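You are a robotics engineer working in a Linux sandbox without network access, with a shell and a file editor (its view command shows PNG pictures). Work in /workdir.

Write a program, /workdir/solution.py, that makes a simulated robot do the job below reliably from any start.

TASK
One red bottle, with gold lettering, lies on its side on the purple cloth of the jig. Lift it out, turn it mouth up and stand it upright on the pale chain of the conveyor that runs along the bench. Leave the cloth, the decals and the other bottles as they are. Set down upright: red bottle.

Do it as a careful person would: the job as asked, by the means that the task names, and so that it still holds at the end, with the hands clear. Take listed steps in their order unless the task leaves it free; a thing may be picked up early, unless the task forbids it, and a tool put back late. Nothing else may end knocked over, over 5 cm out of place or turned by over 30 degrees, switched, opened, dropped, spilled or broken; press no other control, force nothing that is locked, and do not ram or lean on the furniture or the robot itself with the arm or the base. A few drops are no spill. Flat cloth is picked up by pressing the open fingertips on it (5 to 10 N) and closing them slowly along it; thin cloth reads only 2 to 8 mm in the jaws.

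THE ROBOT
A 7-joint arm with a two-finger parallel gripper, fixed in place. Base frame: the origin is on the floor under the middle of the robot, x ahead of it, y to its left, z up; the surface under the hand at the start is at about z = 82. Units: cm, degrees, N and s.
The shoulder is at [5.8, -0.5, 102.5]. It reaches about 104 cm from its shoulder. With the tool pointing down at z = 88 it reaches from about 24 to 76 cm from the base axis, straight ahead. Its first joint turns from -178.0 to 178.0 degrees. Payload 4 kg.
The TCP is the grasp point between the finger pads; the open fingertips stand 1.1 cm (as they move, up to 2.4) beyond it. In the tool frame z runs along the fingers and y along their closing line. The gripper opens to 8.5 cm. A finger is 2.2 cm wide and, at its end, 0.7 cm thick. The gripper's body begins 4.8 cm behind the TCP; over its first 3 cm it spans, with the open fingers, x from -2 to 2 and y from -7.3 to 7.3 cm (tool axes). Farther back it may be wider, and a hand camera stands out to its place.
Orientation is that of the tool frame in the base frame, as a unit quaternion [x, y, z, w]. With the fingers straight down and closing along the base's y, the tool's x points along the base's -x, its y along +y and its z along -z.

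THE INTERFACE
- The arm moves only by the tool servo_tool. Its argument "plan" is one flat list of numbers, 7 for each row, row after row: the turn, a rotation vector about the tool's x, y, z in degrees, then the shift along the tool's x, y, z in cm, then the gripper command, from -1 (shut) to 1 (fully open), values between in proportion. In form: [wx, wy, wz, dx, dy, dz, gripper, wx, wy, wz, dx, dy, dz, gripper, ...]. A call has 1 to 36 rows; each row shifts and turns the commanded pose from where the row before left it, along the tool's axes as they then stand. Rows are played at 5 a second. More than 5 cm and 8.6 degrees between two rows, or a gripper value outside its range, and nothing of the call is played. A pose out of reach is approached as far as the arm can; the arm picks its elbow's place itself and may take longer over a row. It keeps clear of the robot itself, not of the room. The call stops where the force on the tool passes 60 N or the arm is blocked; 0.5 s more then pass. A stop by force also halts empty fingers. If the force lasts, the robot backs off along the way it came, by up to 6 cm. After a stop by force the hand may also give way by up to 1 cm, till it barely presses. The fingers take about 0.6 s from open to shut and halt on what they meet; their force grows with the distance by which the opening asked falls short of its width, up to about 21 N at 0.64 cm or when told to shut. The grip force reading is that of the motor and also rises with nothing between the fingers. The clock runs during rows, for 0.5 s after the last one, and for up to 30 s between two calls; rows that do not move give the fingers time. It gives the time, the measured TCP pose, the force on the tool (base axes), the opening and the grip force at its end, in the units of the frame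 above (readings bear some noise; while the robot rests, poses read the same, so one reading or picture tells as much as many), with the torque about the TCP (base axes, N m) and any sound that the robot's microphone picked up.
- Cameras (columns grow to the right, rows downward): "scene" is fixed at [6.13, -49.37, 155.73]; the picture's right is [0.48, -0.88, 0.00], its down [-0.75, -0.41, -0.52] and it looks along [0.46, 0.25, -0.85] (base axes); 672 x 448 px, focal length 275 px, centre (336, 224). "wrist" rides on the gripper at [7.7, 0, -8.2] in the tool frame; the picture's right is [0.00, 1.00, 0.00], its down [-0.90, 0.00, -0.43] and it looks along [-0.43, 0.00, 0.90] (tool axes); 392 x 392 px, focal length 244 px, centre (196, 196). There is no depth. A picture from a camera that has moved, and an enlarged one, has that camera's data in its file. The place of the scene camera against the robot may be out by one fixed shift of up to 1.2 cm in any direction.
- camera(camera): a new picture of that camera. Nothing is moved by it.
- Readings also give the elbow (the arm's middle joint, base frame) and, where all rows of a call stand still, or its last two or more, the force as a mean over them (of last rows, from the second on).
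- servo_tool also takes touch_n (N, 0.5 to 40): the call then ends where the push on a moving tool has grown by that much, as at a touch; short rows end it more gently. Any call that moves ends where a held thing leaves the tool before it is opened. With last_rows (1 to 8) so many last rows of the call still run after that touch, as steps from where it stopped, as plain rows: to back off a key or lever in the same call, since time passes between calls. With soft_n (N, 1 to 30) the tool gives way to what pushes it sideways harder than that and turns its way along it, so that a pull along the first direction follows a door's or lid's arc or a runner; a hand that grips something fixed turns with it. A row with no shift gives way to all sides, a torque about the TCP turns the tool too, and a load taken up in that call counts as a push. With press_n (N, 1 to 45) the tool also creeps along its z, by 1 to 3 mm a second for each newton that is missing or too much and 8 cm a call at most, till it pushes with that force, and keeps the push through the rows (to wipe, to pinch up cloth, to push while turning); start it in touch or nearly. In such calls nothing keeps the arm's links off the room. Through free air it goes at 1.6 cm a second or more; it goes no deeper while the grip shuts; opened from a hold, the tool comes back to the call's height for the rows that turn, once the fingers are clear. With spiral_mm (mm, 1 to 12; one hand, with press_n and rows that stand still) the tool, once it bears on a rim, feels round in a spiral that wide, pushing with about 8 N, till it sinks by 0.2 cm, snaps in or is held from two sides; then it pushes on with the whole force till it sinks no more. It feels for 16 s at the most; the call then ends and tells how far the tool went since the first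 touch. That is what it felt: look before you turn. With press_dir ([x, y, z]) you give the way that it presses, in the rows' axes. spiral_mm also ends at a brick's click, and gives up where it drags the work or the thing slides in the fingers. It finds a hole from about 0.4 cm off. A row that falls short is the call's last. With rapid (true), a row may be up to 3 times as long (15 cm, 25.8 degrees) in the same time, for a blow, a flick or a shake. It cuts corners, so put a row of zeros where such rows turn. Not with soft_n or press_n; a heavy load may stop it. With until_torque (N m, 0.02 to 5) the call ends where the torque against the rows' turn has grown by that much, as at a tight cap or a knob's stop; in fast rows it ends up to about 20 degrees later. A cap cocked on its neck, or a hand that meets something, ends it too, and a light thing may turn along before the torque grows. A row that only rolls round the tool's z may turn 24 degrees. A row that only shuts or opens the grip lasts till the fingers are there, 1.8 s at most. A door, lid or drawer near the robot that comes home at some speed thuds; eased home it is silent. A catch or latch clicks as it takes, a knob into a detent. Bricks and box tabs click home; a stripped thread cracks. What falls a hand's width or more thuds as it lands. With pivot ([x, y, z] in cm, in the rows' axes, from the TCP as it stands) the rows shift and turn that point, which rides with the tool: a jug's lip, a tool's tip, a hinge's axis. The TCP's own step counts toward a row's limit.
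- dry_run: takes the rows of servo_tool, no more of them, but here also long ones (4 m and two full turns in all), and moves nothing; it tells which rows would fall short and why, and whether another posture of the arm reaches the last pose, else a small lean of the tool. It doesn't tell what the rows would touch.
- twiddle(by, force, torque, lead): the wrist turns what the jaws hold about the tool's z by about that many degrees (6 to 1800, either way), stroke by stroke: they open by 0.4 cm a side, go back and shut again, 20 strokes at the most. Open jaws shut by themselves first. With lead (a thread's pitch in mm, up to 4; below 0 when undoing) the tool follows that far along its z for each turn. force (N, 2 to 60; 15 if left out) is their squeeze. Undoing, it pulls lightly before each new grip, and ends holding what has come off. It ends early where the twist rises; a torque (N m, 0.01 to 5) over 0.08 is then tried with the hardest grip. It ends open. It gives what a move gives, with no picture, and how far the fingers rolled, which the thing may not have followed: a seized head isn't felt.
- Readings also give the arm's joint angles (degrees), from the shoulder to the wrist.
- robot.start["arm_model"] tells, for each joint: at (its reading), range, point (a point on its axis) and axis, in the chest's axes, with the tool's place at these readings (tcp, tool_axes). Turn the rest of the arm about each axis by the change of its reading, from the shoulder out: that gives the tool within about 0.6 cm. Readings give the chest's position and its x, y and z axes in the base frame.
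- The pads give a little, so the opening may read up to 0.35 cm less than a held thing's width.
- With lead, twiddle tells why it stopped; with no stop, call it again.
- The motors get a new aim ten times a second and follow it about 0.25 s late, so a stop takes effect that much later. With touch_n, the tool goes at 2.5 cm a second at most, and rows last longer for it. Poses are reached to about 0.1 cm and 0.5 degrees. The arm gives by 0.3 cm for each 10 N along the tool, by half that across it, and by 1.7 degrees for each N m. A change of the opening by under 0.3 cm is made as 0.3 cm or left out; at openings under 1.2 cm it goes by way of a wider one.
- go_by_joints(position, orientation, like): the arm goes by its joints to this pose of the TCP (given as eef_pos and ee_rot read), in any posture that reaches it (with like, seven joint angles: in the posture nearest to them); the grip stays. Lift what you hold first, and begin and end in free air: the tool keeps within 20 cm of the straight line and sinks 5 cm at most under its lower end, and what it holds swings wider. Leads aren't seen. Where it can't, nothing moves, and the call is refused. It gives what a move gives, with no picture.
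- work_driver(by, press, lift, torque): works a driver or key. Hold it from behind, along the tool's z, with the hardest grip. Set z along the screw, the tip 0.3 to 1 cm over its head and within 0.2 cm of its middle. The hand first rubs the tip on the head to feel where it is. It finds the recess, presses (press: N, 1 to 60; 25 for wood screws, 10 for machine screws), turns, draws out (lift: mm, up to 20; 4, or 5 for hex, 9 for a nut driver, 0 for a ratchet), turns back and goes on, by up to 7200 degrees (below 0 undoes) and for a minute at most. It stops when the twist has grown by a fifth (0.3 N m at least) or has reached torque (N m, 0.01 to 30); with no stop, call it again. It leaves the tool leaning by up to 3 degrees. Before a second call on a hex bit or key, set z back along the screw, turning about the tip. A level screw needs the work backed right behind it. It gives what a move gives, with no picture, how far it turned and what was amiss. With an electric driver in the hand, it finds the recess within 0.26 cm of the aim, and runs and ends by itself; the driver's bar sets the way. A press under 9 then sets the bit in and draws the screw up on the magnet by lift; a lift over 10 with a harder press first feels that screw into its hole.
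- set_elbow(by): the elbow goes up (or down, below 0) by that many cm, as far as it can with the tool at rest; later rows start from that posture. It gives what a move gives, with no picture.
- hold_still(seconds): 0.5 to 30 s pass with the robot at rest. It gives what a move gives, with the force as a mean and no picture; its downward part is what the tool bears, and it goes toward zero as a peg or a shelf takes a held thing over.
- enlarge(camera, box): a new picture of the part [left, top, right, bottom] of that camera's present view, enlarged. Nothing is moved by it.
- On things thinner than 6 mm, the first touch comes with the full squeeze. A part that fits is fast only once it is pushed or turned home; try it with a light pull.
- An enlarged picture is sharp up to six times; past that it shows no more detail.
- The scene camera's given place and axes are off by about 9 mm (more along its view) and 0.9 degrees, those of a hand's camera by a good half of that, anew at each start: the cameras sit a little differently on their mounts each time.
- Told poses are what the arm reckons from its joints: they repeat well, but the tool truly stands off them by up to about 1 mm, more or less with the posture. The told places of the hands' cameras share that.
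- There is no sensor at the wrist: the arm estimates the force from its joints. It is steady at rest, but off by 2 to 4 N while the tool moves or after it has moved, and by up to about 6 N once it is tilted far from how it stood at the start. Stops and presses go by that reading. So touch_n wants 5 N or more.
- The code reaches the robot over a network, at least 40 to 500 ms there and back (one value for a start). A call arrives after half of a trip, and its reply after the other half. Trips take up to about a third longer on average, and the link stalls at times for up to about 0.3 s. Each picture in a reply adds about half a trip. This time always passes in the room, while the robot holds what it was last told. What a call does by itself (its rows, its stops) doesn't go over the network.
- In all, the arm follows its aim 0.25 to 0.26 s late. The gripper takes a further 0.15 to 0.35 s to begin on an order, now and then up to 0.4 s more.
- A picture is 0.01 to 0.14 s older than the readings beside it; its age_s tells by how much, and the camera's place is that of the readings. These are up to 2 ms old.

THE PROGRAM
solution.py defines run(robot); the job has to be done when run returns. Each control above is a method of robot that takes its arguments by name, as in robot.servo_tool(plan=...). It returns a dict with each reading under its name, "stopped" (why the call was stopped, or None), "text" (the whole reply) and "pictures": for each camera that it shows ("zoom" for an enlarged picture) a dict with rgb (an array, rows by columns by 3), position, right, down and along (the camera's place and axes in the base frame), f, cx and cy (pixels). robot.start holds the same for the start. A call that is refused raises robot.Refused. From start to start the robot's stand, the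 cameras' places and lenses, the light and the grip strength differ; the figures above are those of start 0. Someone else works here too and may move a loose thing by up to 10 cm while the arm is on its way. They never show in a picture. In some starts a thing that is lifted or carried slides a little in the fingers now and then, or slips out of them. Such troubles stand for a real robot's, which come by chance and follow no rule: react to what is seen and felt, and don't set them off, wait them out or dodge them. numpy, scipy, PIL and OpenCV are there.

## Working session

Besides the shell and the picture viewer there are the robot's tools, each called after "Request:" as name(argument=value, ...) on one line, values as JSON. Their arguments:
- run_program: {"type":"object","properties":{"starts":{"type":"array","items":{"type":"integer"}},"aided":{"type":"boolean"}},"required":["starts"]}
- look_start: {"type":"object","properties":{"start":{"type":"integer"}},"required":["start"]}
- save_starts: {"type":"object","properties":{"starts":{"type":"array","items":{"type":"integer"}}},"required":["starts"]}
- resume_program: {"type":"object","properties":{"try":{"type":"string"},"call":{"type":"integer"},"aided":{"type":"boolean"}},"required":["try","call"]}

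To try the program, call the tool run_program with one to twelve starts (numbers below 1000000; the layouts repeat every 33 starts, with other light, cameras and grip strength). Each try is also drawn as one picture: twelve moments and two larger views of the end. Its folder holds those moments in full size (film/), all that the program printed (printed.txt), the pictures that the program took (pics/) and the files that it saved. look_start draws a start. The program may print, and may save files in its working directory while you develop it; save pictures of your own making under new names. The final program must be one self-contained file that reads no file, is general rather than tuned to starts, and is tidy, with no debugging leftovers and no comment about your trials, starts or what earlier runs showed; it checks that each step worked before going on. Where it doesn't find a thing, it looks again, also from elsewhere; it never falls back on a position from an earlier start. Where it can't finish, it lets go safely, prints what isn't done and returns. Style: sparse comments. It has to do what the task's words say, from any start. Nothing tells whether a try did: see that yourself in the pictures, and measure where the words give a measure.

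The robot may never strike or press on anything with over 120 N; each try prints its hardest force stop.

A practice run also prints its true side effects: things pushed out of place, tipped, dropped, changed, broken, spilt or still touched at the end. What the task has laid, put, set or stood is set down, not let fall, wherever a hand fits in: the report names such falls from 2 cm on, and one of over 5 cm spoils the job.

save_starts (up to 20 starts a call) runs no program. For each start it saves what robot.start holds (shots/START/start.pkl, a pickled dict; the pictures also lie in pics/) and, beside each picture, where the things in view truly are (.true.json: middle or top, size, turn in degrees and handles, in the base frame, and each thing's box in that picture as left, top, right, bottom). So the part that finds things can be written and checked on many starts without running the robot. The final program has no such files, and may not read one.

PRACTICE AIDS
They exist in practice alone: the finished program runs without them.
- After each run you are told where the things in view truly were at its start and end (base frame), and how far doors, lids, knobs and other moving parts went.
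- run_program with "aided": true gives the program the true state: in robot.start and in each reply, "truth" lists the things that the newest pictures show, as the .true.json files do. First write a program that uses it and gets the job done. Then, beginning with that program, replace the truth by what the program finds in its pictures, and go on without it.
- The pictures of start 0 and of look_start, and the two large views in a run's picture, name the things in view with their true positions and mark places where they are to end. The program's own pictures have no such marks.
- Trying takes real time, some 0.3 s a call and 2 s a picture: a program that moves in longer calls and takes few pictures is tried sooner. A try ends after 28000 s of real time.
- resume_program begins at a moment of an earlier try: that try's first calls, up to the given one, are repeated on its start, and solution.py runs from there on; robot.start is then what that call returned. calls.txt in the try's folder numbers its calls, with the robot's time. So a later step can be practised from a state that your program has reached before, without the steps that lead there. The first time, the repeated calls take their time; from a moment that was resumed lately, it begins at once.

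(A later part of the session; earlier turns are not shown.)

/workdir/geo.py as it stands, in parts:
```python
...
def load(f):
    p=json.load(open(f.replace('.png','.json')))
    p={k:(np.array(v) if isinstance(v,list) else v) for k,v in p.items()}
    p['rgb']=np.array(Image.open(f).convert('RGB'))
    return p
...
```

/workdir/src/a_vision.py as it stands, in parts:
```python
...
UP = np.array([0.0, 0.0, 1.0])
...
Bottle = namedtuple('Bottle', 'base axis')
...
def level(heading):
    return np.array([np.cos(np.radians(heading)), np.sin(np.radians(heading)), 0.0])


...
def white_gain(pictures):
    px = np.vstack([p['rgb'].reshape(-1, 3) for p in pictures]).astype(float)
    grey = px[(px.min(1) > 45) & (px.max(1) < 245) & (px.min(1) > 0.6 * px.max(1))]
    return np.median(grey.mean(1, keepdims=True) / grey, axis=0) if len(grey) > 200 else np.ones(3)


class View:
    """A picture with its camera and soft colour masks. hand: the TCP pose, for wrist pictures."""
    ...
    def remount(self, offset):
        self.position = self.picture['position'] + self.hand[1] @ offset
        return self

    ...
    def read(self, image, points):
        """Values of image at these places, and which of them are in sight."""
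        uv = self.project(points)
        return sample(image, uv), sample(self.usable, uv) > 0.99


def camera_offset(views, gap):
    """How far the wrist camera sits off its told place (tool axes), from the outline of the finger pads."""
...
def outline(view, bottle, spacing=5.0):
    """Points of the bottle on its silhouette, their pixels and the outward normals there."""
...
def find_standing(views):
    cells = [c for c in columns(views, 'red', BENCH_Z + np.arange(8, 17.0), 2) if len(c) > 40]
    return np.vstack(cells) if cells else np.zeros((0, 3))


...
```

```bash
cd /workdir; cat t_vis.py; cat lib.txt; cat solution.py; cat kin.py; cat showlog.py; cat mont.py
```

```text
import sys,pickle,time,json
exec(open('src/a_vision.py').read())
np.set_printoptions(precision=2,suppress=True,linewidth=170)
def truth(v,name='bottle with a gold'):
    return [t for t in v['truth'] if name in t['name']][0]
for s in (0,1,2,3,4):
    V=pickle.load(open(f'runs/006_start{s}/views.pkl','rb'))
    g=white_gain([V[k] for k in ('v1','v2')])
    W={k:View(v,g,(v['p'],v['R'])) for k,v in V.items() if k not in('start','lost')}
    t=time.time(); off,sc=camera_offset([W[k] for k in ('v1','v2','v3','v4')],V['v1']['gap'])
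    for w in W.values(): w.remount(off)
    print(s,'gain',g,'off',off,round(sc,2),round(time.time()-t,2))
    c=np.array(truth(V['v1'])['centre']); o=c-[30.7,-50.7,88.5]
    sp=V['start']['pictures']['scene']; hint=find_cloth(View(sp,white_gain([sp])))
    t=time.time(); b=find_lying([W['v1']],hint,25)
    def rep(b): return (b.base+10.4*b.axis-c, round(heading_of(b.axis),1), round(np.degrees(np.arcsin(b.axis[2])),1)) if b else None
    print('  hint',hint-c,'v1',rep(b),round(time.time()-t,2))
    for ks in (['v1','v5'],['v5','v6'],['v1','v5','v6']):
        b2=fit_bottle([W[k] for k in ks],b); print('  ',ks,rep(b2),[round(support([W[k]],b2),2) for k in ks])
    S=[W[k] for k in ('v1','v2','v3','v4','v5')]
    t=time.time(); post=find_post(S,c); print('   post',post-o if post is not None else None,[ (x.mean(0)-o)[:2].round(1).tolist()+[len(x)] for x in columns(S,'red',BENCH_Z+np.arange(8,17.),2)],round(time.time()-t,2))
    t=time.time(); ch=find_chain(W['v3'],W['v4']); print('   chain',(ch.centre-o,ch.across) if ch else None,round(time.time()-t,2))
import pickle
LOG = []; QUIET = True
import numpy as np
from scipy.spatial.transform import Rotation as Rot
np.set_printoptions(precision=2, suppress=True)

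def tool(heading, pitch):
    """pitch 90: straight down, 0: level; the camera is ahead or on top."""
    return (Rot.from_euler('z', heading, degrees=True) * Rot.from_euler('y', pitch, degrees=True)).as_matrix() @ np.array([[0, 0, 1], [0, -1, 0], [1, 0, 0.]])

class Arm:
    def __init__(s, robot):
        s.r = robot; s.grip = 1.0; s.take(robot.start)
    def take(s, o):
        s.o = o; s.p = np.array(o['eef_pos']); s.R = Rot.from_quat(o['ee_rot']).as_matrix()
        LOG.append({k: v for k, v in o.items() if k != 'pictures'}); pickle.dump(LOG, open('log.pkl', 'wb'))
        if QUIET: return o
        print('t', o['t'], 'p', s.p, 'F', o['force'], 'T', o['wrist_torque'], 'gap', o['finger_gap'], o['grasp_force'], 'q', o['joint angles'], 'el', o['elbow'], o['stopped'])
        for t in things(o):
            if 'bottle with a gold' in t['name']: 
                d = s.R.T @ (np.array(t['centre']) - s.p)
                print('    TRUE', t['centre'], t['yaw'], t['tilt'], 'in tool', d)
        return o
    def go(s, way, step=3.0, turn=6.0, **kw):
        rows = []; p, R = s.p, s.R
        for P, Q in way:
            P = np.array(P, float)
            w = Rot.from_matrix(R.T @ Q).as_rotvec(degrees=True)
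            n = int(max(1, np.ceil(np.linalg.norm(P - p) / step), np.ceil(np.linalg.norm(w) / turn)))
            d = (P - p) / n
            for i in range(n):
                rows.append([*(w / n), *(R.T @ d), s.grip])
                R = R @ Rot.from_rotvec(w / n, degrees=True).as_matrix()
            p = P
        for i in range(0, len(rows), 36):
            o = s.take(s.r.servo_tool(plan=[float(x) for r in rows[i:i + 36] for x in r], **kw))
            if o['stopped']: break
        return o
    def jaws(s, g, n=4):
        s.grip = g
        return s.take(s.r.servo_tool(plan=[0, 0, 0, 0, 0, 0, g] * n))

def things(o):
    tr = o.get('truth') or []
    return tr['things'] if isinstance(tr, dict) else tr

import pickle
LOG = []; QUIET = True
import numpy as np
from scipy.spatial.transform import Rotation as Rot
np.set_printoptions(precision=2, suppress=True)

def tool(heading, pitch):
    """pitch 90: straight down, 0: level; the camera is ahead or on top."""
    return (Rot.from_euler('z', heading, degrees=True) * Rot.from_euler('y', pitch, degrees=True)).as_matrix() @ np.array([[0, 0, 1], [0, -1, 0], [1, 0, 0.]])

class Arm:
    def __init__(s, robot):
        s.r = robot; s.grip = 1.0; s.take(robot.start)
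    def take(s, o):
        s.o = o; s.p = np.array(o['eef_pos']); s.R = Rot.from_quat(o['ee_rot']).as_matrix()
        LOG.append({k: v for k, v in o.items() if k != 'pictures'}); pickle.dump(LOG, open('log.pkl', 'wb'))
        if QUIET: return o
        print('t', o['t'], 'p', s.p, 'F', o['force'], 'T', o['wrist_torque'], 'gap', o['finger_gap'], o['grasp_force'], 'q', o['joint angles'], 'el', o['elbow'], o['stopped'])
        for t in things(o):
            if 'bottle with a gold' in t['name']: 
                d = s.R.T @ (np.array(t['centre']) - s.p)
                print('    TRUE', t['centre'], t['yaw'], t['tilt'], 'in tool', d)
        return o
    def go(s, way, step=3.0, turn=6.0, **kw):
        rows = []; p, R = s.p, s.R
        for P, Q in way:
            P = np.array(P, float)
            w = Rot.from_matrix(R.T @ Q).as_rotvec(degrees=True)
            n = int(max(1, np.ceil(np.linalg.norm(P - p) / step), np.ceil(np.linalg.norm(w) / turn)))
            d = (P - p) / n
            for i in range(n):
                rows.append([*(w / n), *(R.T @ d), s.grip])
                R = R @ Rot.from_rotvec(w / n, degrees=True).as_matrix()
            p = P
        for i in range(0, len(rows), 36):
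            o = s.take(s.r.servo_tool(plan=[float(x) for r in rows[i:i + 36] for x in r], **kw))
            if o['stopped']: break
        return o
    def jaws(s, g, n=4):
        s.grip = g
        return s.take(s.r.servo_tool(plan=[0, 0, 0, 0, 0, 0, g] * n))

def things(o):
    tr = o.get('truth') or []
    return tr['things'] if isinstance(tr, dict) else tr


def bottle(o):
    b = [t for t in things(o) if 'bottle with a gold' in t['name']]
    return b[0] if b else None
VIEWS = {}
def look(a, name, cam='wrist'):
    o = a.r.camera(camera=cam)
    VIEWS[name] = dict(o['pictures'][cam], p=a.p, R=a.R, truth=things(o), gap=a.o['finger_gap'])
    pickle.dump(VIEWS, open('views.pkl', 'wb'))
    LOG.append({'name': name, 'truth': o.get('truth')})
    return o
def polar(r, az, z):
    return np.array([6 + r * np.cos(np.radians(az)), r * np.sin(np.radians(az)), z])
def run(robot):
    a = Arm(robot)
    VIEWS['start'] = robot.start
    c = np.array(bottle(robot.start)['centre']); off = c - [30.7, -50.7, 88.5]
    az = np.degrees(np.arctan2(c[1], c[0] - 6))
    az0 = np.degrees(np.arctan2(a.p[1], a.p[0] - 6))
    a.go([(polar(33, az0, 114), a.R), (polar(33, (az0 + az + 15) / 2, 115), tool(-125, 85)), (polar(32, az + 15, 116), tool(az, 50))], turn=8); look(a, 'v1')
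    a.go([(polar(36, az + 50, 116), tool(az + 25, 52))], turn=8); look(a, 'v2')
    a.go([(np.array([48, -24, 114]) + off, tool(-10, 40))], turn=8); look(a, 'v3')
    a.go([(np.array([58, -33, 110]) + off, tool(-15, 42))], turn=8); look(a, 'v4')
    a.go([(np.array([30, -28, 114]) + off, tool(-15, 60)), (np.array([18, -40, 110]) + off, tool(-1, 75)), (np.array([22, -50.6, 106]) + off, tool(-1, 80))], turn=8); o = look(a, 'v5')
    for k in range(3):
        b = bottle(o); c = np.array(b['centre']); h = b['yaw'] + 90
        ax = np.array([np.cos(np.radians(h)), np.sin(np.radians(h)), 0])
        g = c - 8.4 * ax
        a.go([(g + [0, 0, 9], tool(h, 90))]); o = look(a, 'v6')
        if np.linalg.norm(bottle(o)['centre'] - c) < 0.3: break
        print('moved', bottle(o))
    a.go([(g + [0, 0, 0], tool(h, 90))], step=0.5, touch_n=8)
    a.go([(g + 2.2 * ax, tool(h, 90))], step=0.3, touch_n=8)
    a.go([(g + 2.2 * ax + [0, 0, -2], tool(h, 90))], step=0.15, touch_n=6); look(a, 'h0')
    a.jaws(-1); look(a, 'h1')
    a.go([(a.p + [-0.3, 0, 1.5], a.R), (a.p + [-1, 0, 5], a.R)], step=0.7); look(a, 'h2')
    if a.o['finger_gap'] < 6: print('lost 1'); look(a, 'lost', 'scene'); return
    a.go([(np.array([20, -50.6, 99]) + off, tool(0, 55)), (np.array([22, -48, 109]) + off, tool(-5, 15))], turn=4); look(a, 'h3')
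    if a.o['finger_gap'] < 6: print('lost 2'); look(a, 'lost', 'scene'); return
    a.go([(np.array([28, -31, 110]) + off, tool(-10, 8)), (np.array([58, -32, 110]) + off, tool(-15, 5)), (np.array([78.5, -40.5, 100]) + off, tool(-15, 5))], turn=4); look(a, 'h4')
    if a.o['finger_gap'] < 6: print('lost 3'); look(a, 'lost', 'scene'); return
    a.go([(np.array([79.5, -40.8, 92]) + off, tool(-15, 5))], step=1.5); look(a, 'h5')
    for i in range(5):
        a.go([(a.p + [0, 0, -3], tool(-15, 5))], step=0.25, touch_n=8)
        if a.o['force'][2] > 4: break
    look(a, 'h6')
    print('q', a.o['joint angles'], bottle(a.o))
    a.jaws(1); look(a, 'h7')
    a.go([(a.p - 7 * a.R[:, 2], a.R)], step=0.7); look(a, 'e0')
    a.go([(a.p - 10 * a.R[:, 2] + [0, 0, 18], tool(-15, 15))]); look(a, 'e1')
    print('end', bottle(a.o))
import pickle, numpy as np
from scipy.spatial.transform import Rotation as Rot
from scipy.optimize import least_squares
np.set_printoptions(precision=1,suppress=True,linewidth=160)
def tool(heading, pitch):
    return Rot.from_euler('ZY', [heading, pitch], degrees=True).as_matrix() @ np.array([[0, 0, 1], [0, -1, 0], [1, 0, 0.]])
class Model:
    def __init__(s, start):
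        m=start['arm_model']; o=np.array(start['chest position']); A=np.array(start['chest axes']).T
        s.at=np.array(m['at']); s.lim=np.array(m['range']); s.pts=np.array(m['point']+[m['tcp']])@A.T+o
        s.ax=np.array(m['axis'])@A.T; s.ax/=np.linalg.norm(s.ax,axis=1)[:,None]; s.R=Rot.from_quat(start['ee_rot']).as_matrix()
    def fk(s,q):
        T=Rot.from_rotvec(s.ax*np.radians(q-s.at)[:,None]).as_matrix(); R=np.eye(3); P=[s.pts[0]]
        for i in range(7):
            R=R@T[i]; P.append(P[-1]+R@(s.pts[i+1]-s.pts[i]))
        return np.array(P),R@s.R
    def ik(s,p,R,q0,q3=0):
        def f(q):
            P,Q=s.fk(q); return np.r_[P[-1]-p,Rot.from_matrix(Q.T@R).as_rotvec(degrees=True),.3*(q[2]-q3)]
        r=least_squares(f,q0); return r.x
if __name__=='__main__':
    M=Model(pickle.load(open('shots/9/start.pkl','rb')))
    print(M.fk(np.array([-43.4, 65.8, -7.1, 87.5, -133.7, 61.2, 165.6]))[0][[3,5,7]])
    for name,off in [('A',(0,0,0)),('B',(-5,-10,0)),('C',(-5,-5,0))]:
        for h in (5,0,-15):
            R=tool(h,5); y=-32.5+31*np.sin(np.radians(h))
            for q3 in (-30,-15,0,15,30):
                q=M.ik(np.array([78.5,y,89.5])+off,R,np.array([-43,65,0,87,-133,61,165.]),q3)
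                print(name,h,q,'elbow',M.fk(q)[0][3]-off)
import pickle,sys,numpy as np
from scipy.spatial.transform import Rotation as Rot
np.set_printoptions(precision=2,suppress=True)
L=pickle.load(open(sys.argv[1]+'/log.pkl','rb'))
lo=int(sys.argv[2]) if len(sys.argv)>2 else 0; hi=int(sys.argv[3]) if len(sys.argv)>3 else 999
for i,o in list(enumerate(L))[lo:hi]:
    if 'name' in o: continue
    R=Rot.from_quat(o['ee_rot']).as_matrix(); p=np.array(o['eef_pos'])
    tr=o.get('truth') or []; tr=tr['things'] if isinstance(tr,dict) else tr
    b=[t for t in tr if 'bottle with a gold' in t['name']]
    s=''
    if b: s=f"{b[0]['centre']} {b[0]['yaw']} {b[0]['tilt']} {R.T@(b[0]['centre']-p)}"
    print(i,o['t'],p.round(1),'F',o['force'],'g',o['finger_gap'],o['grasp_force'],'q',[round(x) for x in o['joint angles']],s,(o['stopped'] or '')[:90])
import sys
from PIL import Image
out=sys.argv[1]; cols=int(sys.argv[2]); fs=sys.argv[3:]
ims=[Image.open(f).convert('RGB') for f in fs]
w=max(i.width for i in ims); h=max(i.height for i in ims)
W=Image.new('RGB',(w*cols,h*((len(ims)+cols-1)//cols)))
for j,i in enumerate(ims): W.paste(i,((j%cols)*w,(j//cols)*h))
W.save(out)
```

```bash
cd /workdir; cat > tmp/dump.py <<'E'
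import sys,pickle
exec(open('src/a_vision.py').read())
from PIL import Image
s=int(sys.argv[1]); ks=sys.argv[2].split(',')
V=pickle.load(open(f'runs/006_start{s}/views.pkl','rb'))
ims=[Image.fromarray(V[k]['rgb']) for k in ks]
cols=4
W=Image.new('RGB',(392*cols,392*((len(ims)+cols-1)//cols)))
for j,i in enumerate(ims): W.paste(i,((j%cols)*392,(j//cols)*392))
W.save('tmp/m.png')
E
python tmp/dump.py 0 v1,v2,v3,v4,v5,v6,h1,h2,h3,h4,h5,h6; python -c "
import pickle
V=pickle.load(open('/workdir/runs/006_start0/views.pkl','rb'))
for t in V['v1']['truth']: print(t)
print(V['h6']['truth'])
"
```

```text
{'name': 'red bottle with a gold name', 'centre': [30.7, -50.7, 88.5], 'size': [9.7, 9.7, 20.8], 'yaw': -91.0, 'tilt': 90, 'foot_top_z': [83.6, 93.4]}
{'name': 'conveyor chain', 'centre': [78.5, -16.5, 84.4], 'size': [251.5, 11.8, 2.0], 'yaw': -90.0, 'tilt': 0, 'foot_top_z': [83.4, 85.4]}
{'name': 'banded red bottle', 'centre': [25.3, -19.9, 92.4], 'size': [9.7, 9.7, 20.8], 'yaw': 88.0, 'tilt': 0, 'foot_top_z': [82.0, 102.8]}
{'name': 'banded red bottle', 'centre': [32.5, -13.3, 92.4], 'size': [9.7, 9.7, 20.8], 'yaw': 82.0, 'tilt': 0, 'foot_top_z': [82.0, 102.8]}
{'name': 'laser switch', 'centre': [38.5, -46.9, 130.3], 'handles': [[38.0, -46.9, 130.6]], 'moves': 'turns', 'axis': [0.0, 1.0, 0.0], 'pivot': [39.6, -46.9, 129.8], 'now': 25.0, 'shut_open': [-25.0, 25.0]}
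{'name': 'red bottle with a crooked band', 'centre': [45.8, -16.9, 92.4], 'size': [9.7, 9.7, 20.8], 'yaw': -150.0, 'tilt': 0, 'foot_top_z': [82.0, 102.8]}
{'name': 'square gold decal', 'centre': [44.1, -27.4, 82.9], 'corners': [[46.1, -26.3, 83.1], [43.1, -25.4, 83.3], [42.1, -28.4, 82.7], [45.2, -29.3, 82.6]], 'top_z': 83.3, 'own_corners': [[43.1, -25.4, 83.3], [42.1, -28.4, 82.7], [45.2, -29.3, 82.6], [46.1, -26.3, 83.1]], 'lies_open': 1.0}
{'name': 'square gold decal', 'centre': [43.5, -29.3, 82.7], 'corners': [[45.7, -28.5, 82.8], [42.7, -27.2, 82.9], [41.4, -30.1, 82.6], [44.4, -31.4, 82.5]], 'top_z': 82.9, 'own_corners': [[42.7, -27.2, 82.9], [41.4, -30.1, 82.6], [44.4, -31.4, 82.5], [45.7, -28.5, 82.8]], 'lies_open': 1.0}
{'name': 'banded red bottle', 'centre': [50.0, -5.5, 92.4], 'size': [9.7, 9.7, 20.8], 'yaw': -80.0, 'tilt': 0, 'foot_top_z': [82.0, 102.8]}
{'name': 'square gold decal', 'centre': [47.3, -29.0, 82.7], 'corners': [[49.0, -30.5, 82.6], [48.8, -27.3, 82.9], [45.6, -27.5, 82.9], [45.8, -30.7, 82.6]], 'top_z': 82.9, 'own_corners': [[45.6, -27.5, 82.9], [45.8, -30.7, 82.6], [49.0, -30.5, 82.6], [48.8, -27.3, 82.9]], 'lies_open': 1.0}
{'name': 'laser cord', 'centre': [52.4, -44.9, 139.8], 'corners': [[55.4, -42.1, 138.0], [55.4, -42.0, 139.0], [46.5, -47.1, 145.0], [47.3, -47.5, 145.3]], 'top_z': 145.4}
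{'name': 'clear film sheet', 'centre': [51.4, -27.7, 83.0], 'corners': [[60.0, -33.6, 82.5], [61.2, -21.4, 84.1], [42.2, -21.0, 84.2], [42.2, -34.7, 82.5]], 'top_z': 84.2, 'own_corners': [[42.2, -21.0, 84.2], [42.2, -34.7, 82.5], [60.0, -33.6, 82.5], [61.2, -21.4, 84.1]], 'lies_open': 1.0}
{'name': 'purple cloth', 'centre': [24.2, -51.3, 84.3], 'corners': [[33.3, -44.2, 83.4], [16.5, -43.9, 81.6], [15.6, -58.4, 82.3], [31.3, -59.9, 82.7]], 'top_z': 86.2, 'own_corners': [[16.8, -43.6, 81.4], [15.2, -57.9, 82.2], [31.3, -59.9, 82.7], [33.3, -44.2, 83.4]], 'lies_open': 0.85}
{'name': 'clear film sheet', 'centre': [52.2, -30.8, 82.8], 'corners': [[61.2, -37.8, 82.5], [61.8, -23.3, 83.7], [43.6, -24.0, 83.6], [42.1, -38.3, 82.5]], 'top_z': 83.7, 'own_corners': [[43.6, -24.0, 83.6], [42.1, -38.3, 82.5], [61.2, -37.8, 82.5], [61.8, -23.3, 83.7]], 'lies_open': 1.0}
{'name': 'square gold decal', 'centre': [54.0, -29.8, 82.6], 'corners': [[55.9, -28.6, 82.7], [52.8, -27.9, 82.8], [52.1, -31.0, 82.6], [55.2, -31.7, 82.5]], 'top_z': 82.8, 'own_corners': [[52.8, -27.9, 82.8], [52.1, -31.0, 82.6], [55.2, -31.7, 82.5], [55.9, -28.6, 82.7]], 'lies_open': 1.0}
{'name': 'gold name decal', 'centre': [48.0, -42.9, 82.5], 'corners': [[53.1, -44.0, 82.5], [52.6, -40.4, 82.5], [42.9, -41.8, 82.4], [43.4, -45.3, 82.5]], 'top_z': 82.5, 'own_corners': [[42.9, -41.8, 82.4], [43.4, -45.3, 82.5], [53.1, -44.0, 82.5], [52.6, -40.4, 82.5]], 'lies_open': 1.0}
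[{'name': 'red bottle with a gold name', 'centre': [79.3, -40.7, 96.0], 'size': [9.7, 9.7, 20.8], 'yaw': -104.0, 'tilt': 4, 'foot_top_z': [85.3, 106.8]}, {'name': 'conveyor chain', 'centre': [78.5, -16.5, 84.4], 'size': [251.5, 11.8, 2.0], 'yaw': -90.0, 'tilt': 0, 'foot_top_z': [83.4, 85.4]}, {'name': 'square gold decal', 'centre': [60.1, -28.0, 82.8], 'corners': [[61.8, -26.5, 83.0], [58.6, -26.3, 83.1], [58.4, -29.4, 82.6], [61.6, -29.6, 82.6]], 'top_z': 83.1, 'own_corners': [[58.6, -26.3, 83.1], [58.4, -29.4, 82.6], [61.6, -29.6, 82.6], [61.8, -26.5, 83.0]], 'lies_open': 1.0}, {'name': 'gold name decal', 'centre': [55.5, -50.9, 82.5], 'corners': [[60.6, -51.3, 82.4], [59.7, -47.8, 82.6], [50.2, -50.5, 82.5], [51.3, -53.9, 82.9]], 'top_z': 83.1, 'own_corners': [[50.2, -50.5, 82.5], [51.3, -53.9, 82.9], [60.6, -51.3, 82.4], [59.7, -47.8, 82.6]], 'lies_open': 1.0}, {'name': 'gold name decal', 'centre': [53.4, -35.9, 82.5], 'corners': [[58.5, -35.1, 82.5], [48.9, -33.1, 82.5], [48.2, -36.6, 82.5], [57.8, -38.6, 82.5]], 'top_z': 82.5, 'own_corners': [[57.8, -38.6, 82.5], [58.5, -35.1, 82.5], [48.9, -33.1, 82.5], [48.2, -36.6, 82.5]], 'lies_open': 1.0}, {'name': 'tray liner', 'centre': [52.5, -40.4, 82.5], 'corners': [[61.0, -50.3, 82.4], [61.4, -31.1, 82.4], [43.9, -31.0, 82.5], [43.8, -49.2, 82.5]], 'top_z': 82.5, 'own_corners': [[43.9, -31.0, 82.5], [43.8, -49.2, 82.5], [61.0, -50.3, 82.4], [61.4, -31.1, 82.4]], 'lies_open': 1.0}, {'name': 'steel decal tray', 'centre': [52.6, -37.9, 82.9], 'size': [33.5, 25.0, 1.9], 'yaw': -90.0, 'tilt': 0, 'foot_top_z': [82.0, 83.9]}, {'name': 'tray liner', 'centre': [51.9, -40.8, 82.4], 'corners': [[61.5, -51.0, 82.4], [61.9, -31.0, 82.4], [42.0, -31.0, 82.4], [42.0, -50.0, 82.4]], 'top_z': 82.4, 'own_corners': [[42.0, -31.0, 82.4], [42.0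, -50.0, 82.4], [61.5, -51.0, 82.4], [61.9, -31.0, 82.4]], 'lies_open': 1.0}, {'name': 'tray liner', 'centre': [51.9, -40.6, 82.4], 'corners': [[60.5, -50.6, 82.4], [60.9, -31.0, 82.4], [43.0, -31.0, 82.4], [43.0, -49.6, 82.4]], 'top_z': 82.4, 'own_corners': [[43.0, -31.0, 82.4], [43.0, -49.6, 82.4], [60.5, -50.6, 82.4], [60.9, -31.0, 82.4]], 'lies_open': 1.0}, {'name': 'square gold decal', 'centre': [54.0, -29.8, 82.6], 'corners': [[55.9, -28.6, 82.7], [52.8, -27.9, 82.8], [52.1, -31.0, 82.6], [55.2, -31.7, 82.5]], 'top_z': 82.8, 'own_corners': [[52.8, -27.9, 82.8], [52.1, -31.0, 82.6], [55.2, -31.7, 82.5], [55.9, -28.6, 82.7]], 'lies_open': 1.0}, {'name': 'gold name decal', 'centre': [52.4, -50.9, 82.6], 'corners': [[57.4, -49.4, 82.6], [47.6, -48.8, 82.5], [47.4, -52.4, 82.7], [57.2, -53.0, 82.8]], 'top_z': 82.8, 'own_corners': [[57.2, -53.0, 82.8], [57.4, -49.4, 82.6], [47.6, -48.8, 82.5], [47.4, -52.4, 82.7]], 'lies_open': 1.0}, {'name': 'clear film sheet', 'centre': [52.2, -30.8, 82.8], 'corners': [[61.2, -37.8, 82.5], [61.8, -23.3, 83.7], [43.6, -24.0, 83.6], [42.1, -38.3, 82.5]], 'top_z': 83.7, 'own_corners': [[43.6, -24.0, 83.6], [42.1, -38.3, 82.5], [61.2, -37.8, 82.5], [61.8, -23.3, 83.7]], 'lies_open': 1.0}, {'name': 'clear film sheet', 'centre': [51.4, -27.7, 83.0], 'corners': [[60.0, -33.6, 82.5], [61.2, -21.4, 84.1], [42.2, -21.0, 84.2], [42.2, -34.7, 82.5]], 'top_z': 84.2, 'own_corners': [[42.2, -21.0, 84.2], [42.2, -34.7, 82.5], [60.0, -33.6, 82.5], [61.2, -21.4, 84.1]], 'lies_open': 1.0}, {'name': 'gold name decal', 'centre': [48.0, -42.9, 82.5], 'corners': [[53.1, -44.0, 82.5], [52.6, -40.4, 82.5], [42.9, -41.8, 82.4], [43.4, -45.3, 82.5]], 'top_z': 82.5, 'own_corners': [[42.9, -41.8, 82.4], [43.4, -45.3, 82.5], [53.1, -44.0, 82.5], [52.6, -40.4, 82.5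]], 'lies_open': 1.0}, {'name': 'square gold decal', 'centre': [47.3, -29.0, 82.7], 'corners': [[49.0, -30.5, 82.6], [48.8, -27.3, 82.9], [45.6, -27.5, 82.9], [45.8, -30.7, 82.6]], 'top_z': 82.9, 'own_corners': [[45.6, -27.5, 82.9], [45.8, -30.7, 82.6], [49.0, -30.5, 82.6], [48.8, -27.3, 82.9]], 'lies_open': 1.0}, {'name': 'gold name decal', 'centre': [46.1, -50.9, 82.5], 'corners': [[51.2, -49.8, 82.5], [41.4, -48.5, 82.5], [41.0, -52.0, 82.9], [50.6, -53.3, 82.6]], 'top_z': 82.9, 'own_corners': [[41.4, -48.5, 82.5], [41.0, -52.0, 82.9], [50.6, -53.3, 82.6], [51.2, -49.8, 82.5]], 'lies_open': 1.0}]
```

View /workdir/tmp/m.png

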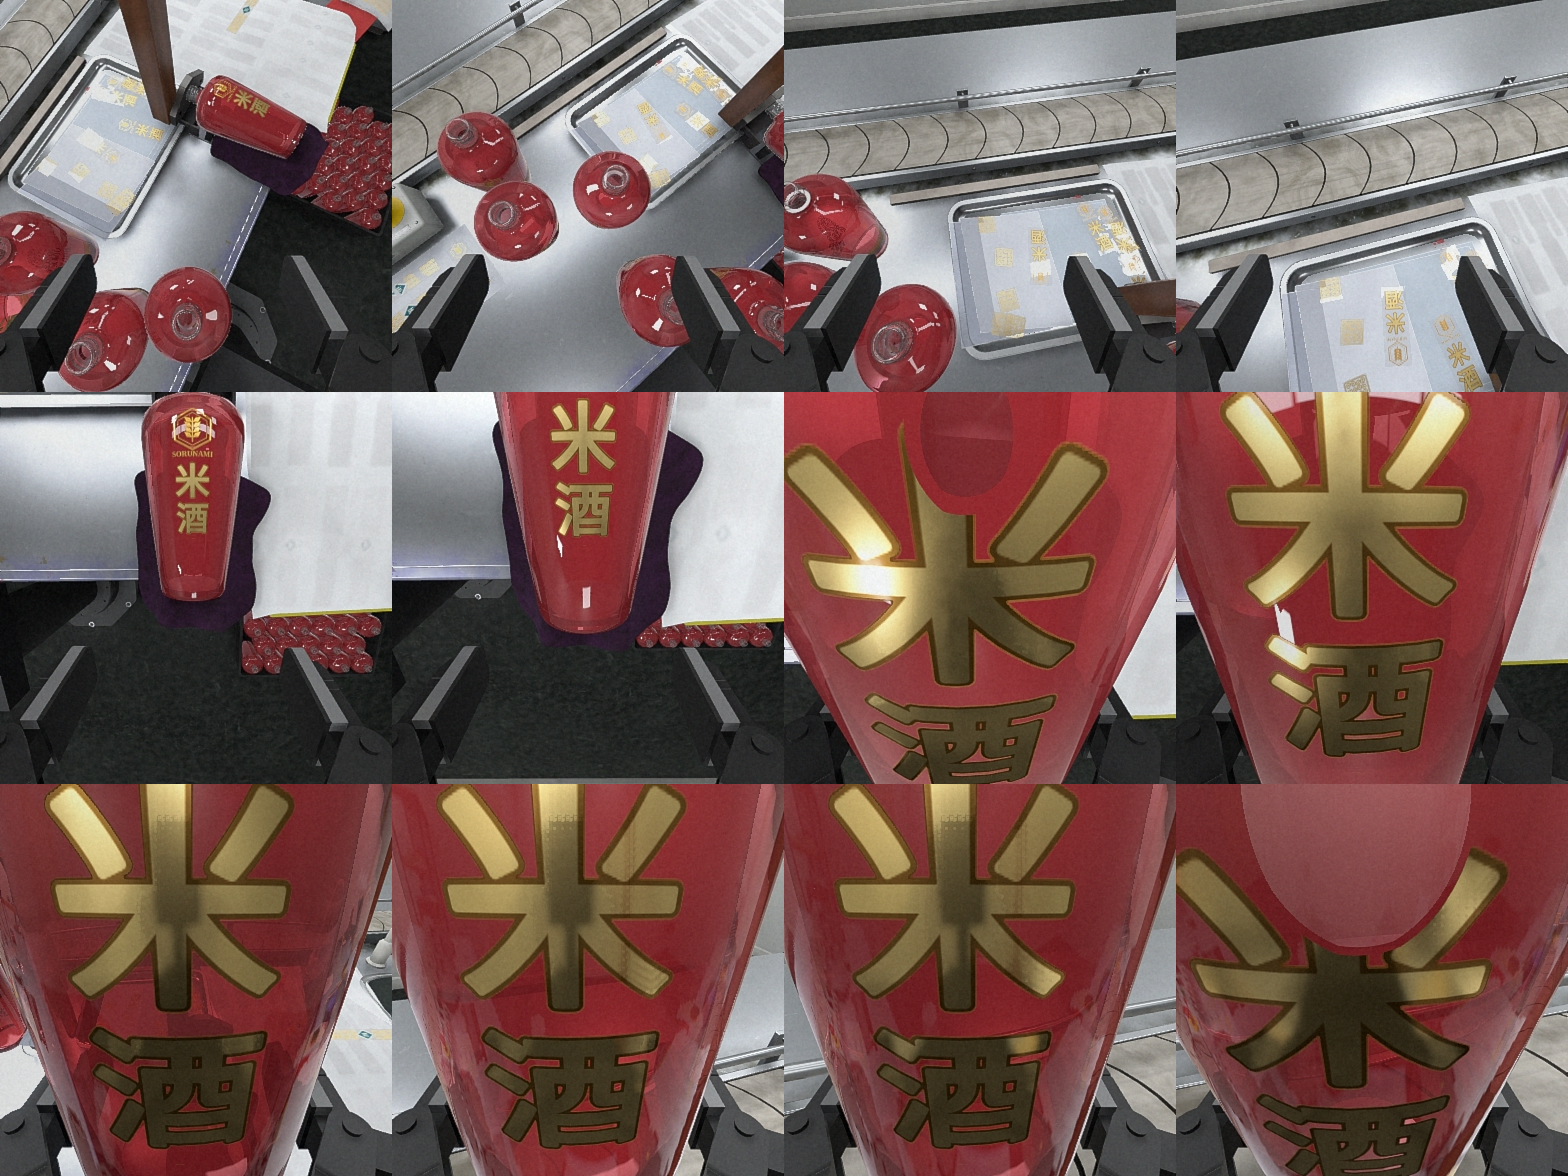

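View /workdir/start0/pics/000_scene.png

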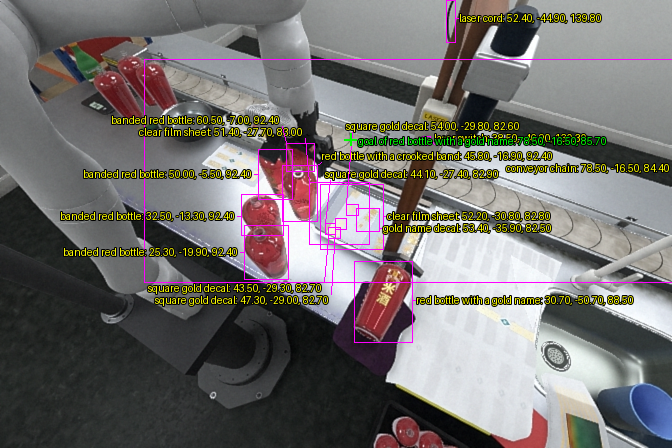

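```bash
cd /workdir; cat > tmp/overlay.py <<'E'
import sys,pickle
exec(open('src/a_vision.py').read())
from PIL import Image
def truth(v,name='bottle with a gold'):
    t=[t for t in v['truth'] if name in t['name']]
    return t[0] if t else None
def true_bottle(v,lean_heading=None):
    t=truth(v)
    if t is None: return None
    h=t['yaw']+90 if lean_heading is None else lean_heading
    a=level(h)*np.sin(np.radians(t['tilt']))+UP*np.cos(np.radians(t['tilt']))
    return Bottle(np.array(t['centre'])-10.4*a,a)
if __name__=='__main__':
    ims=[]
    for s in map(int,sys.argv[1].split(',')):
        V=pickle.load(open(f'runs/006_start{s}/views.pkl','rb'))
        g=white_gain([V[k] for k in ('v1','v2')])
        W={k:View(v,g,(v['p'],v['R'])) for k,v in V.items() if k not in('start','lost')}
        off,sc=camera_offset([W[k] for k in ('v1','v2','v3','v4')],V['v1']['gap'])
        for k in sys.argv[2].split(','):
            if k not in W: continue
            w=W[k].remount(off); b=true_bottle(V[k]); w.usable[2:-2,2:-2]=1
            im=cv2.resize(V[k]['rgb'],None,fx=1.3,fy=1.3)
            if b is not None:
                _,px,_=outline(w,b)
                for p in px: cv2.circle(im,tuple((p*1.3).astype(int)),1,(0,255,0),-1)
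            ims.append(Image.fromarray(im))
    cols=4; n=ims[0].width
    M=Image.new('RGB',(n*cols,n*((len(ims)+cols-1)//cols)))
    for j,i in enumerate(ims): M.paste(i,((j%cols)*n,(j//cols)*n))
    M.save('tmp/m.png')
E
python tmp/overlay.py 0,3,4 v6,h4,e0,e1
```

```text
(no output)
```

View /workdir/tmp/m.png

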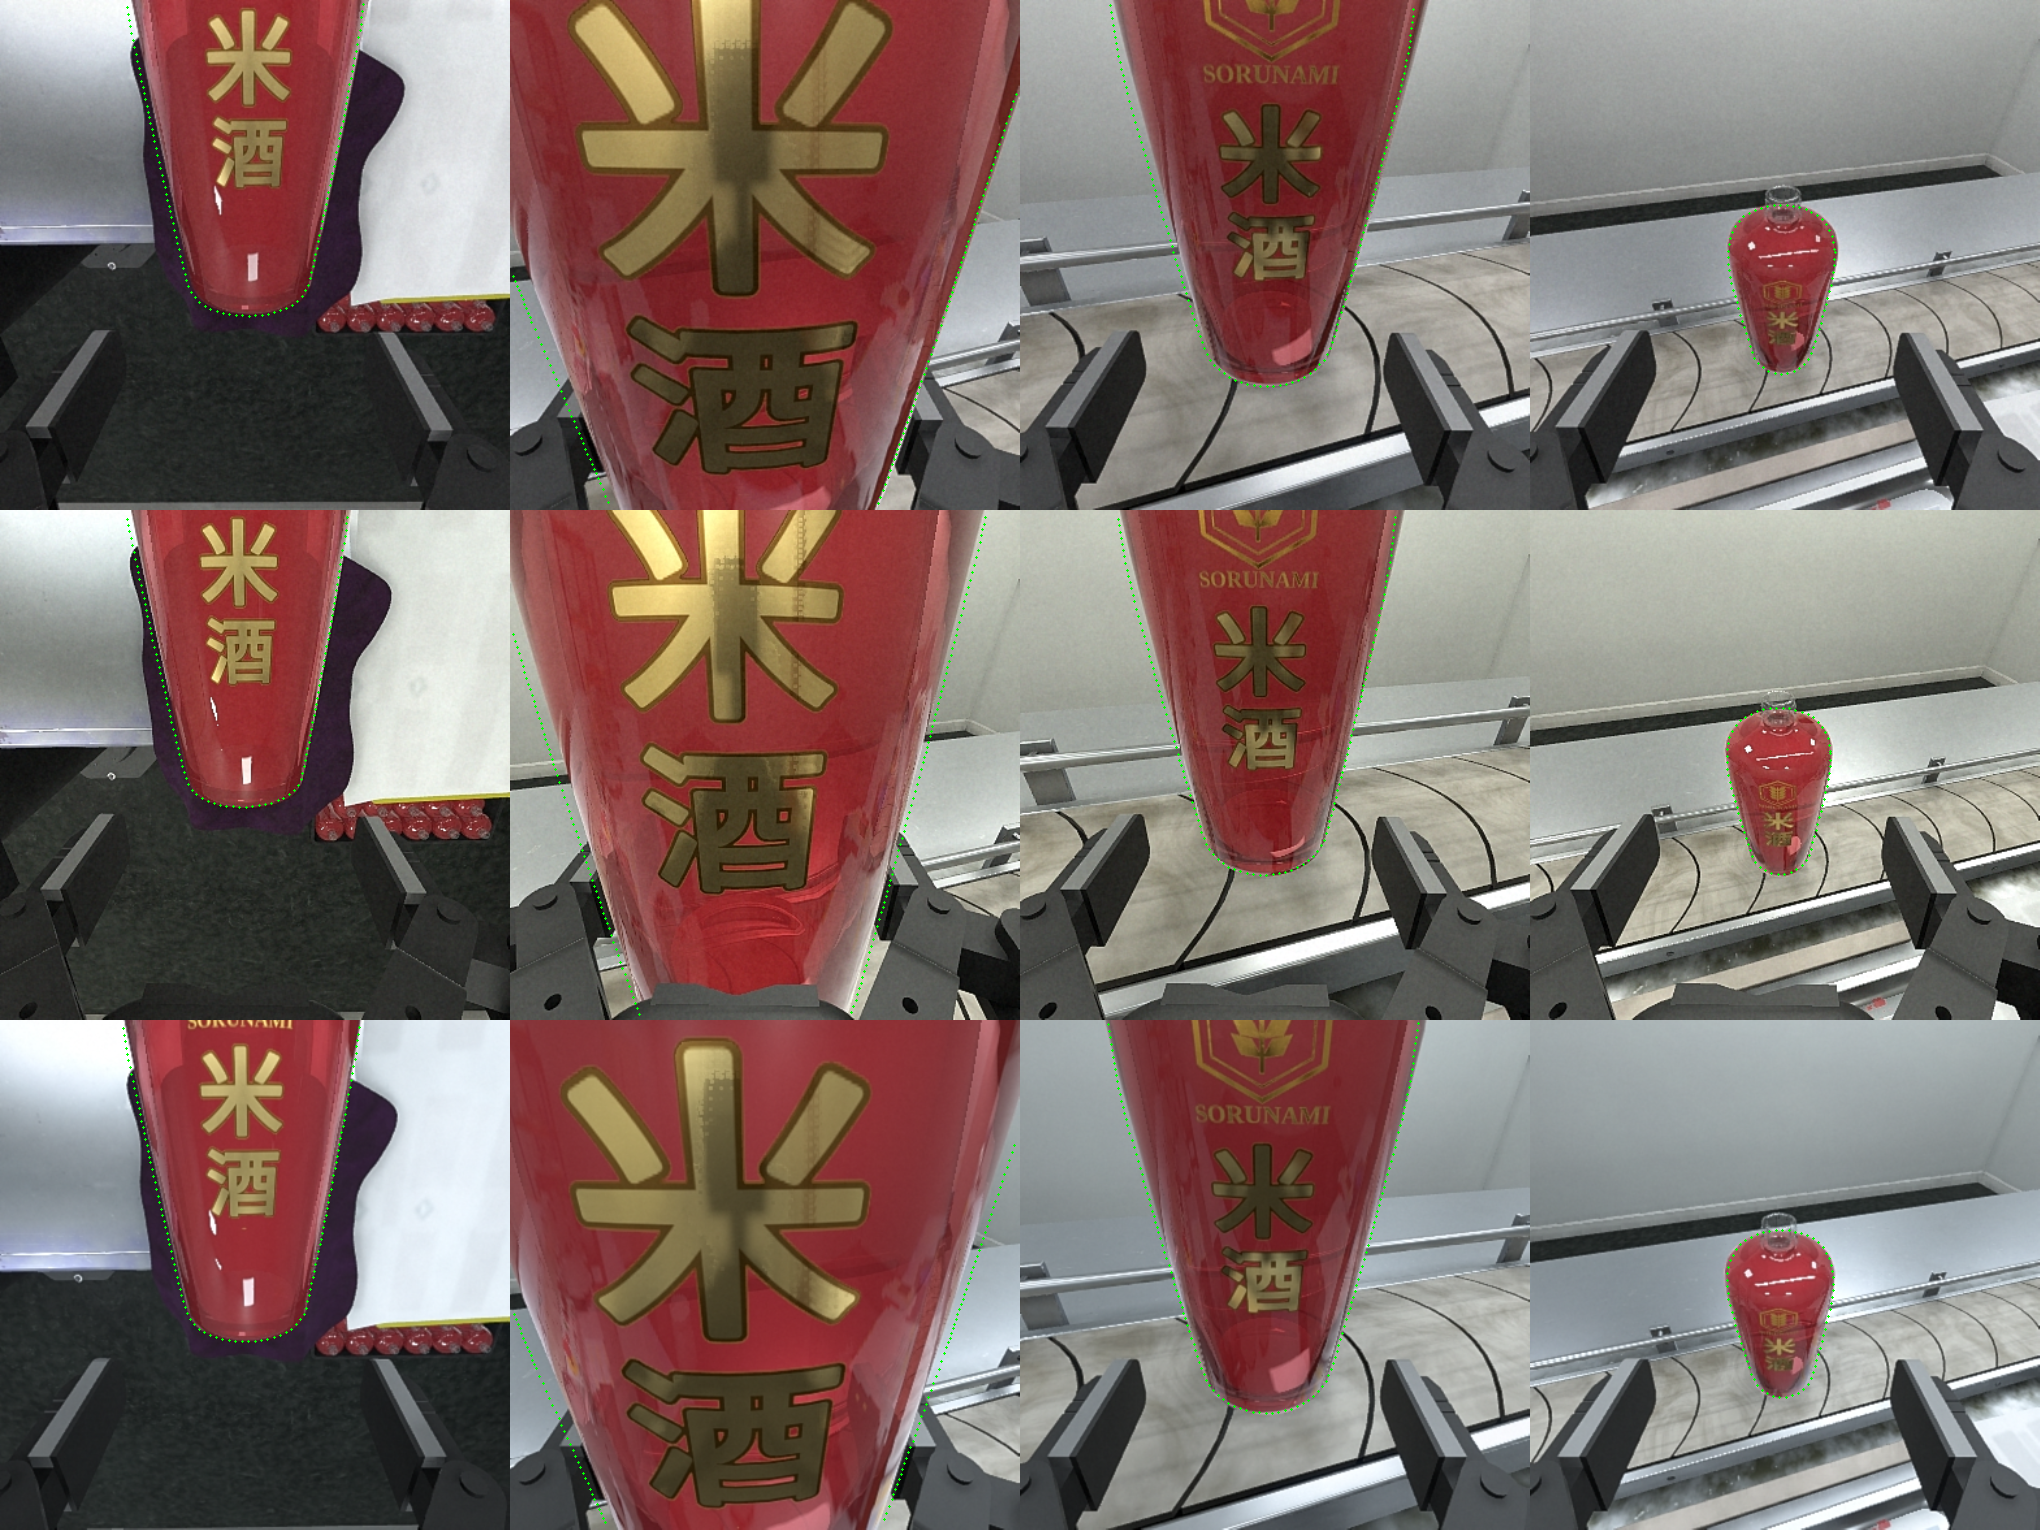

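```bash
cd /workdir; cat > tmp/st.py <<'E'
exec(open('tmp/overlay.py').read().split("if __name__")[0])
rows=[]
for s in (0,1,3):
    V=pickle.load(open(f'runs/006_start{s}/views.pkl','rb'))
    g=white_gain([V[k] for k in ('v1','v2')])
    W={k:View(v,g,(v['p'],v['R'])) for k,v in V.items() if k not in('start','lost')}
    off,sc=camera_offset([W[k] for k in ('v1','v2','v3','v4')],V['v1']['gap'])
    row=[]
    for k in ('v1','v2','v3'):
        w=W[k].remount(off)
        row.append(np.dstack([w.red*255,w.brown*255,(1-w.usable)*120]).astype(np.uint8))
    cells=find_standing([W[k] for k in ('v1','v2','v3','v4')])
    im=np.zeros((392,392,3),np.uint8)
    for c in cells: cv2.circle(im,(int(-c[1]*4+100),int(392-c[0]*4)),1,(255,0,0),-1)
    for t in V['v2']['truth']:
        if 'red bottle' in t['name']: c=t['centre']; cv2.circle(im,(int(-c[1]*4+100),int(392-c[0]*4)),19,(0,255,0),1)
    rows.append(np.hstack(row+[im]))
Image.fromarray(np.vstack(rows)).save('tmp/m.png')
E
python tmp/st.py
```

```text
(no output)
```

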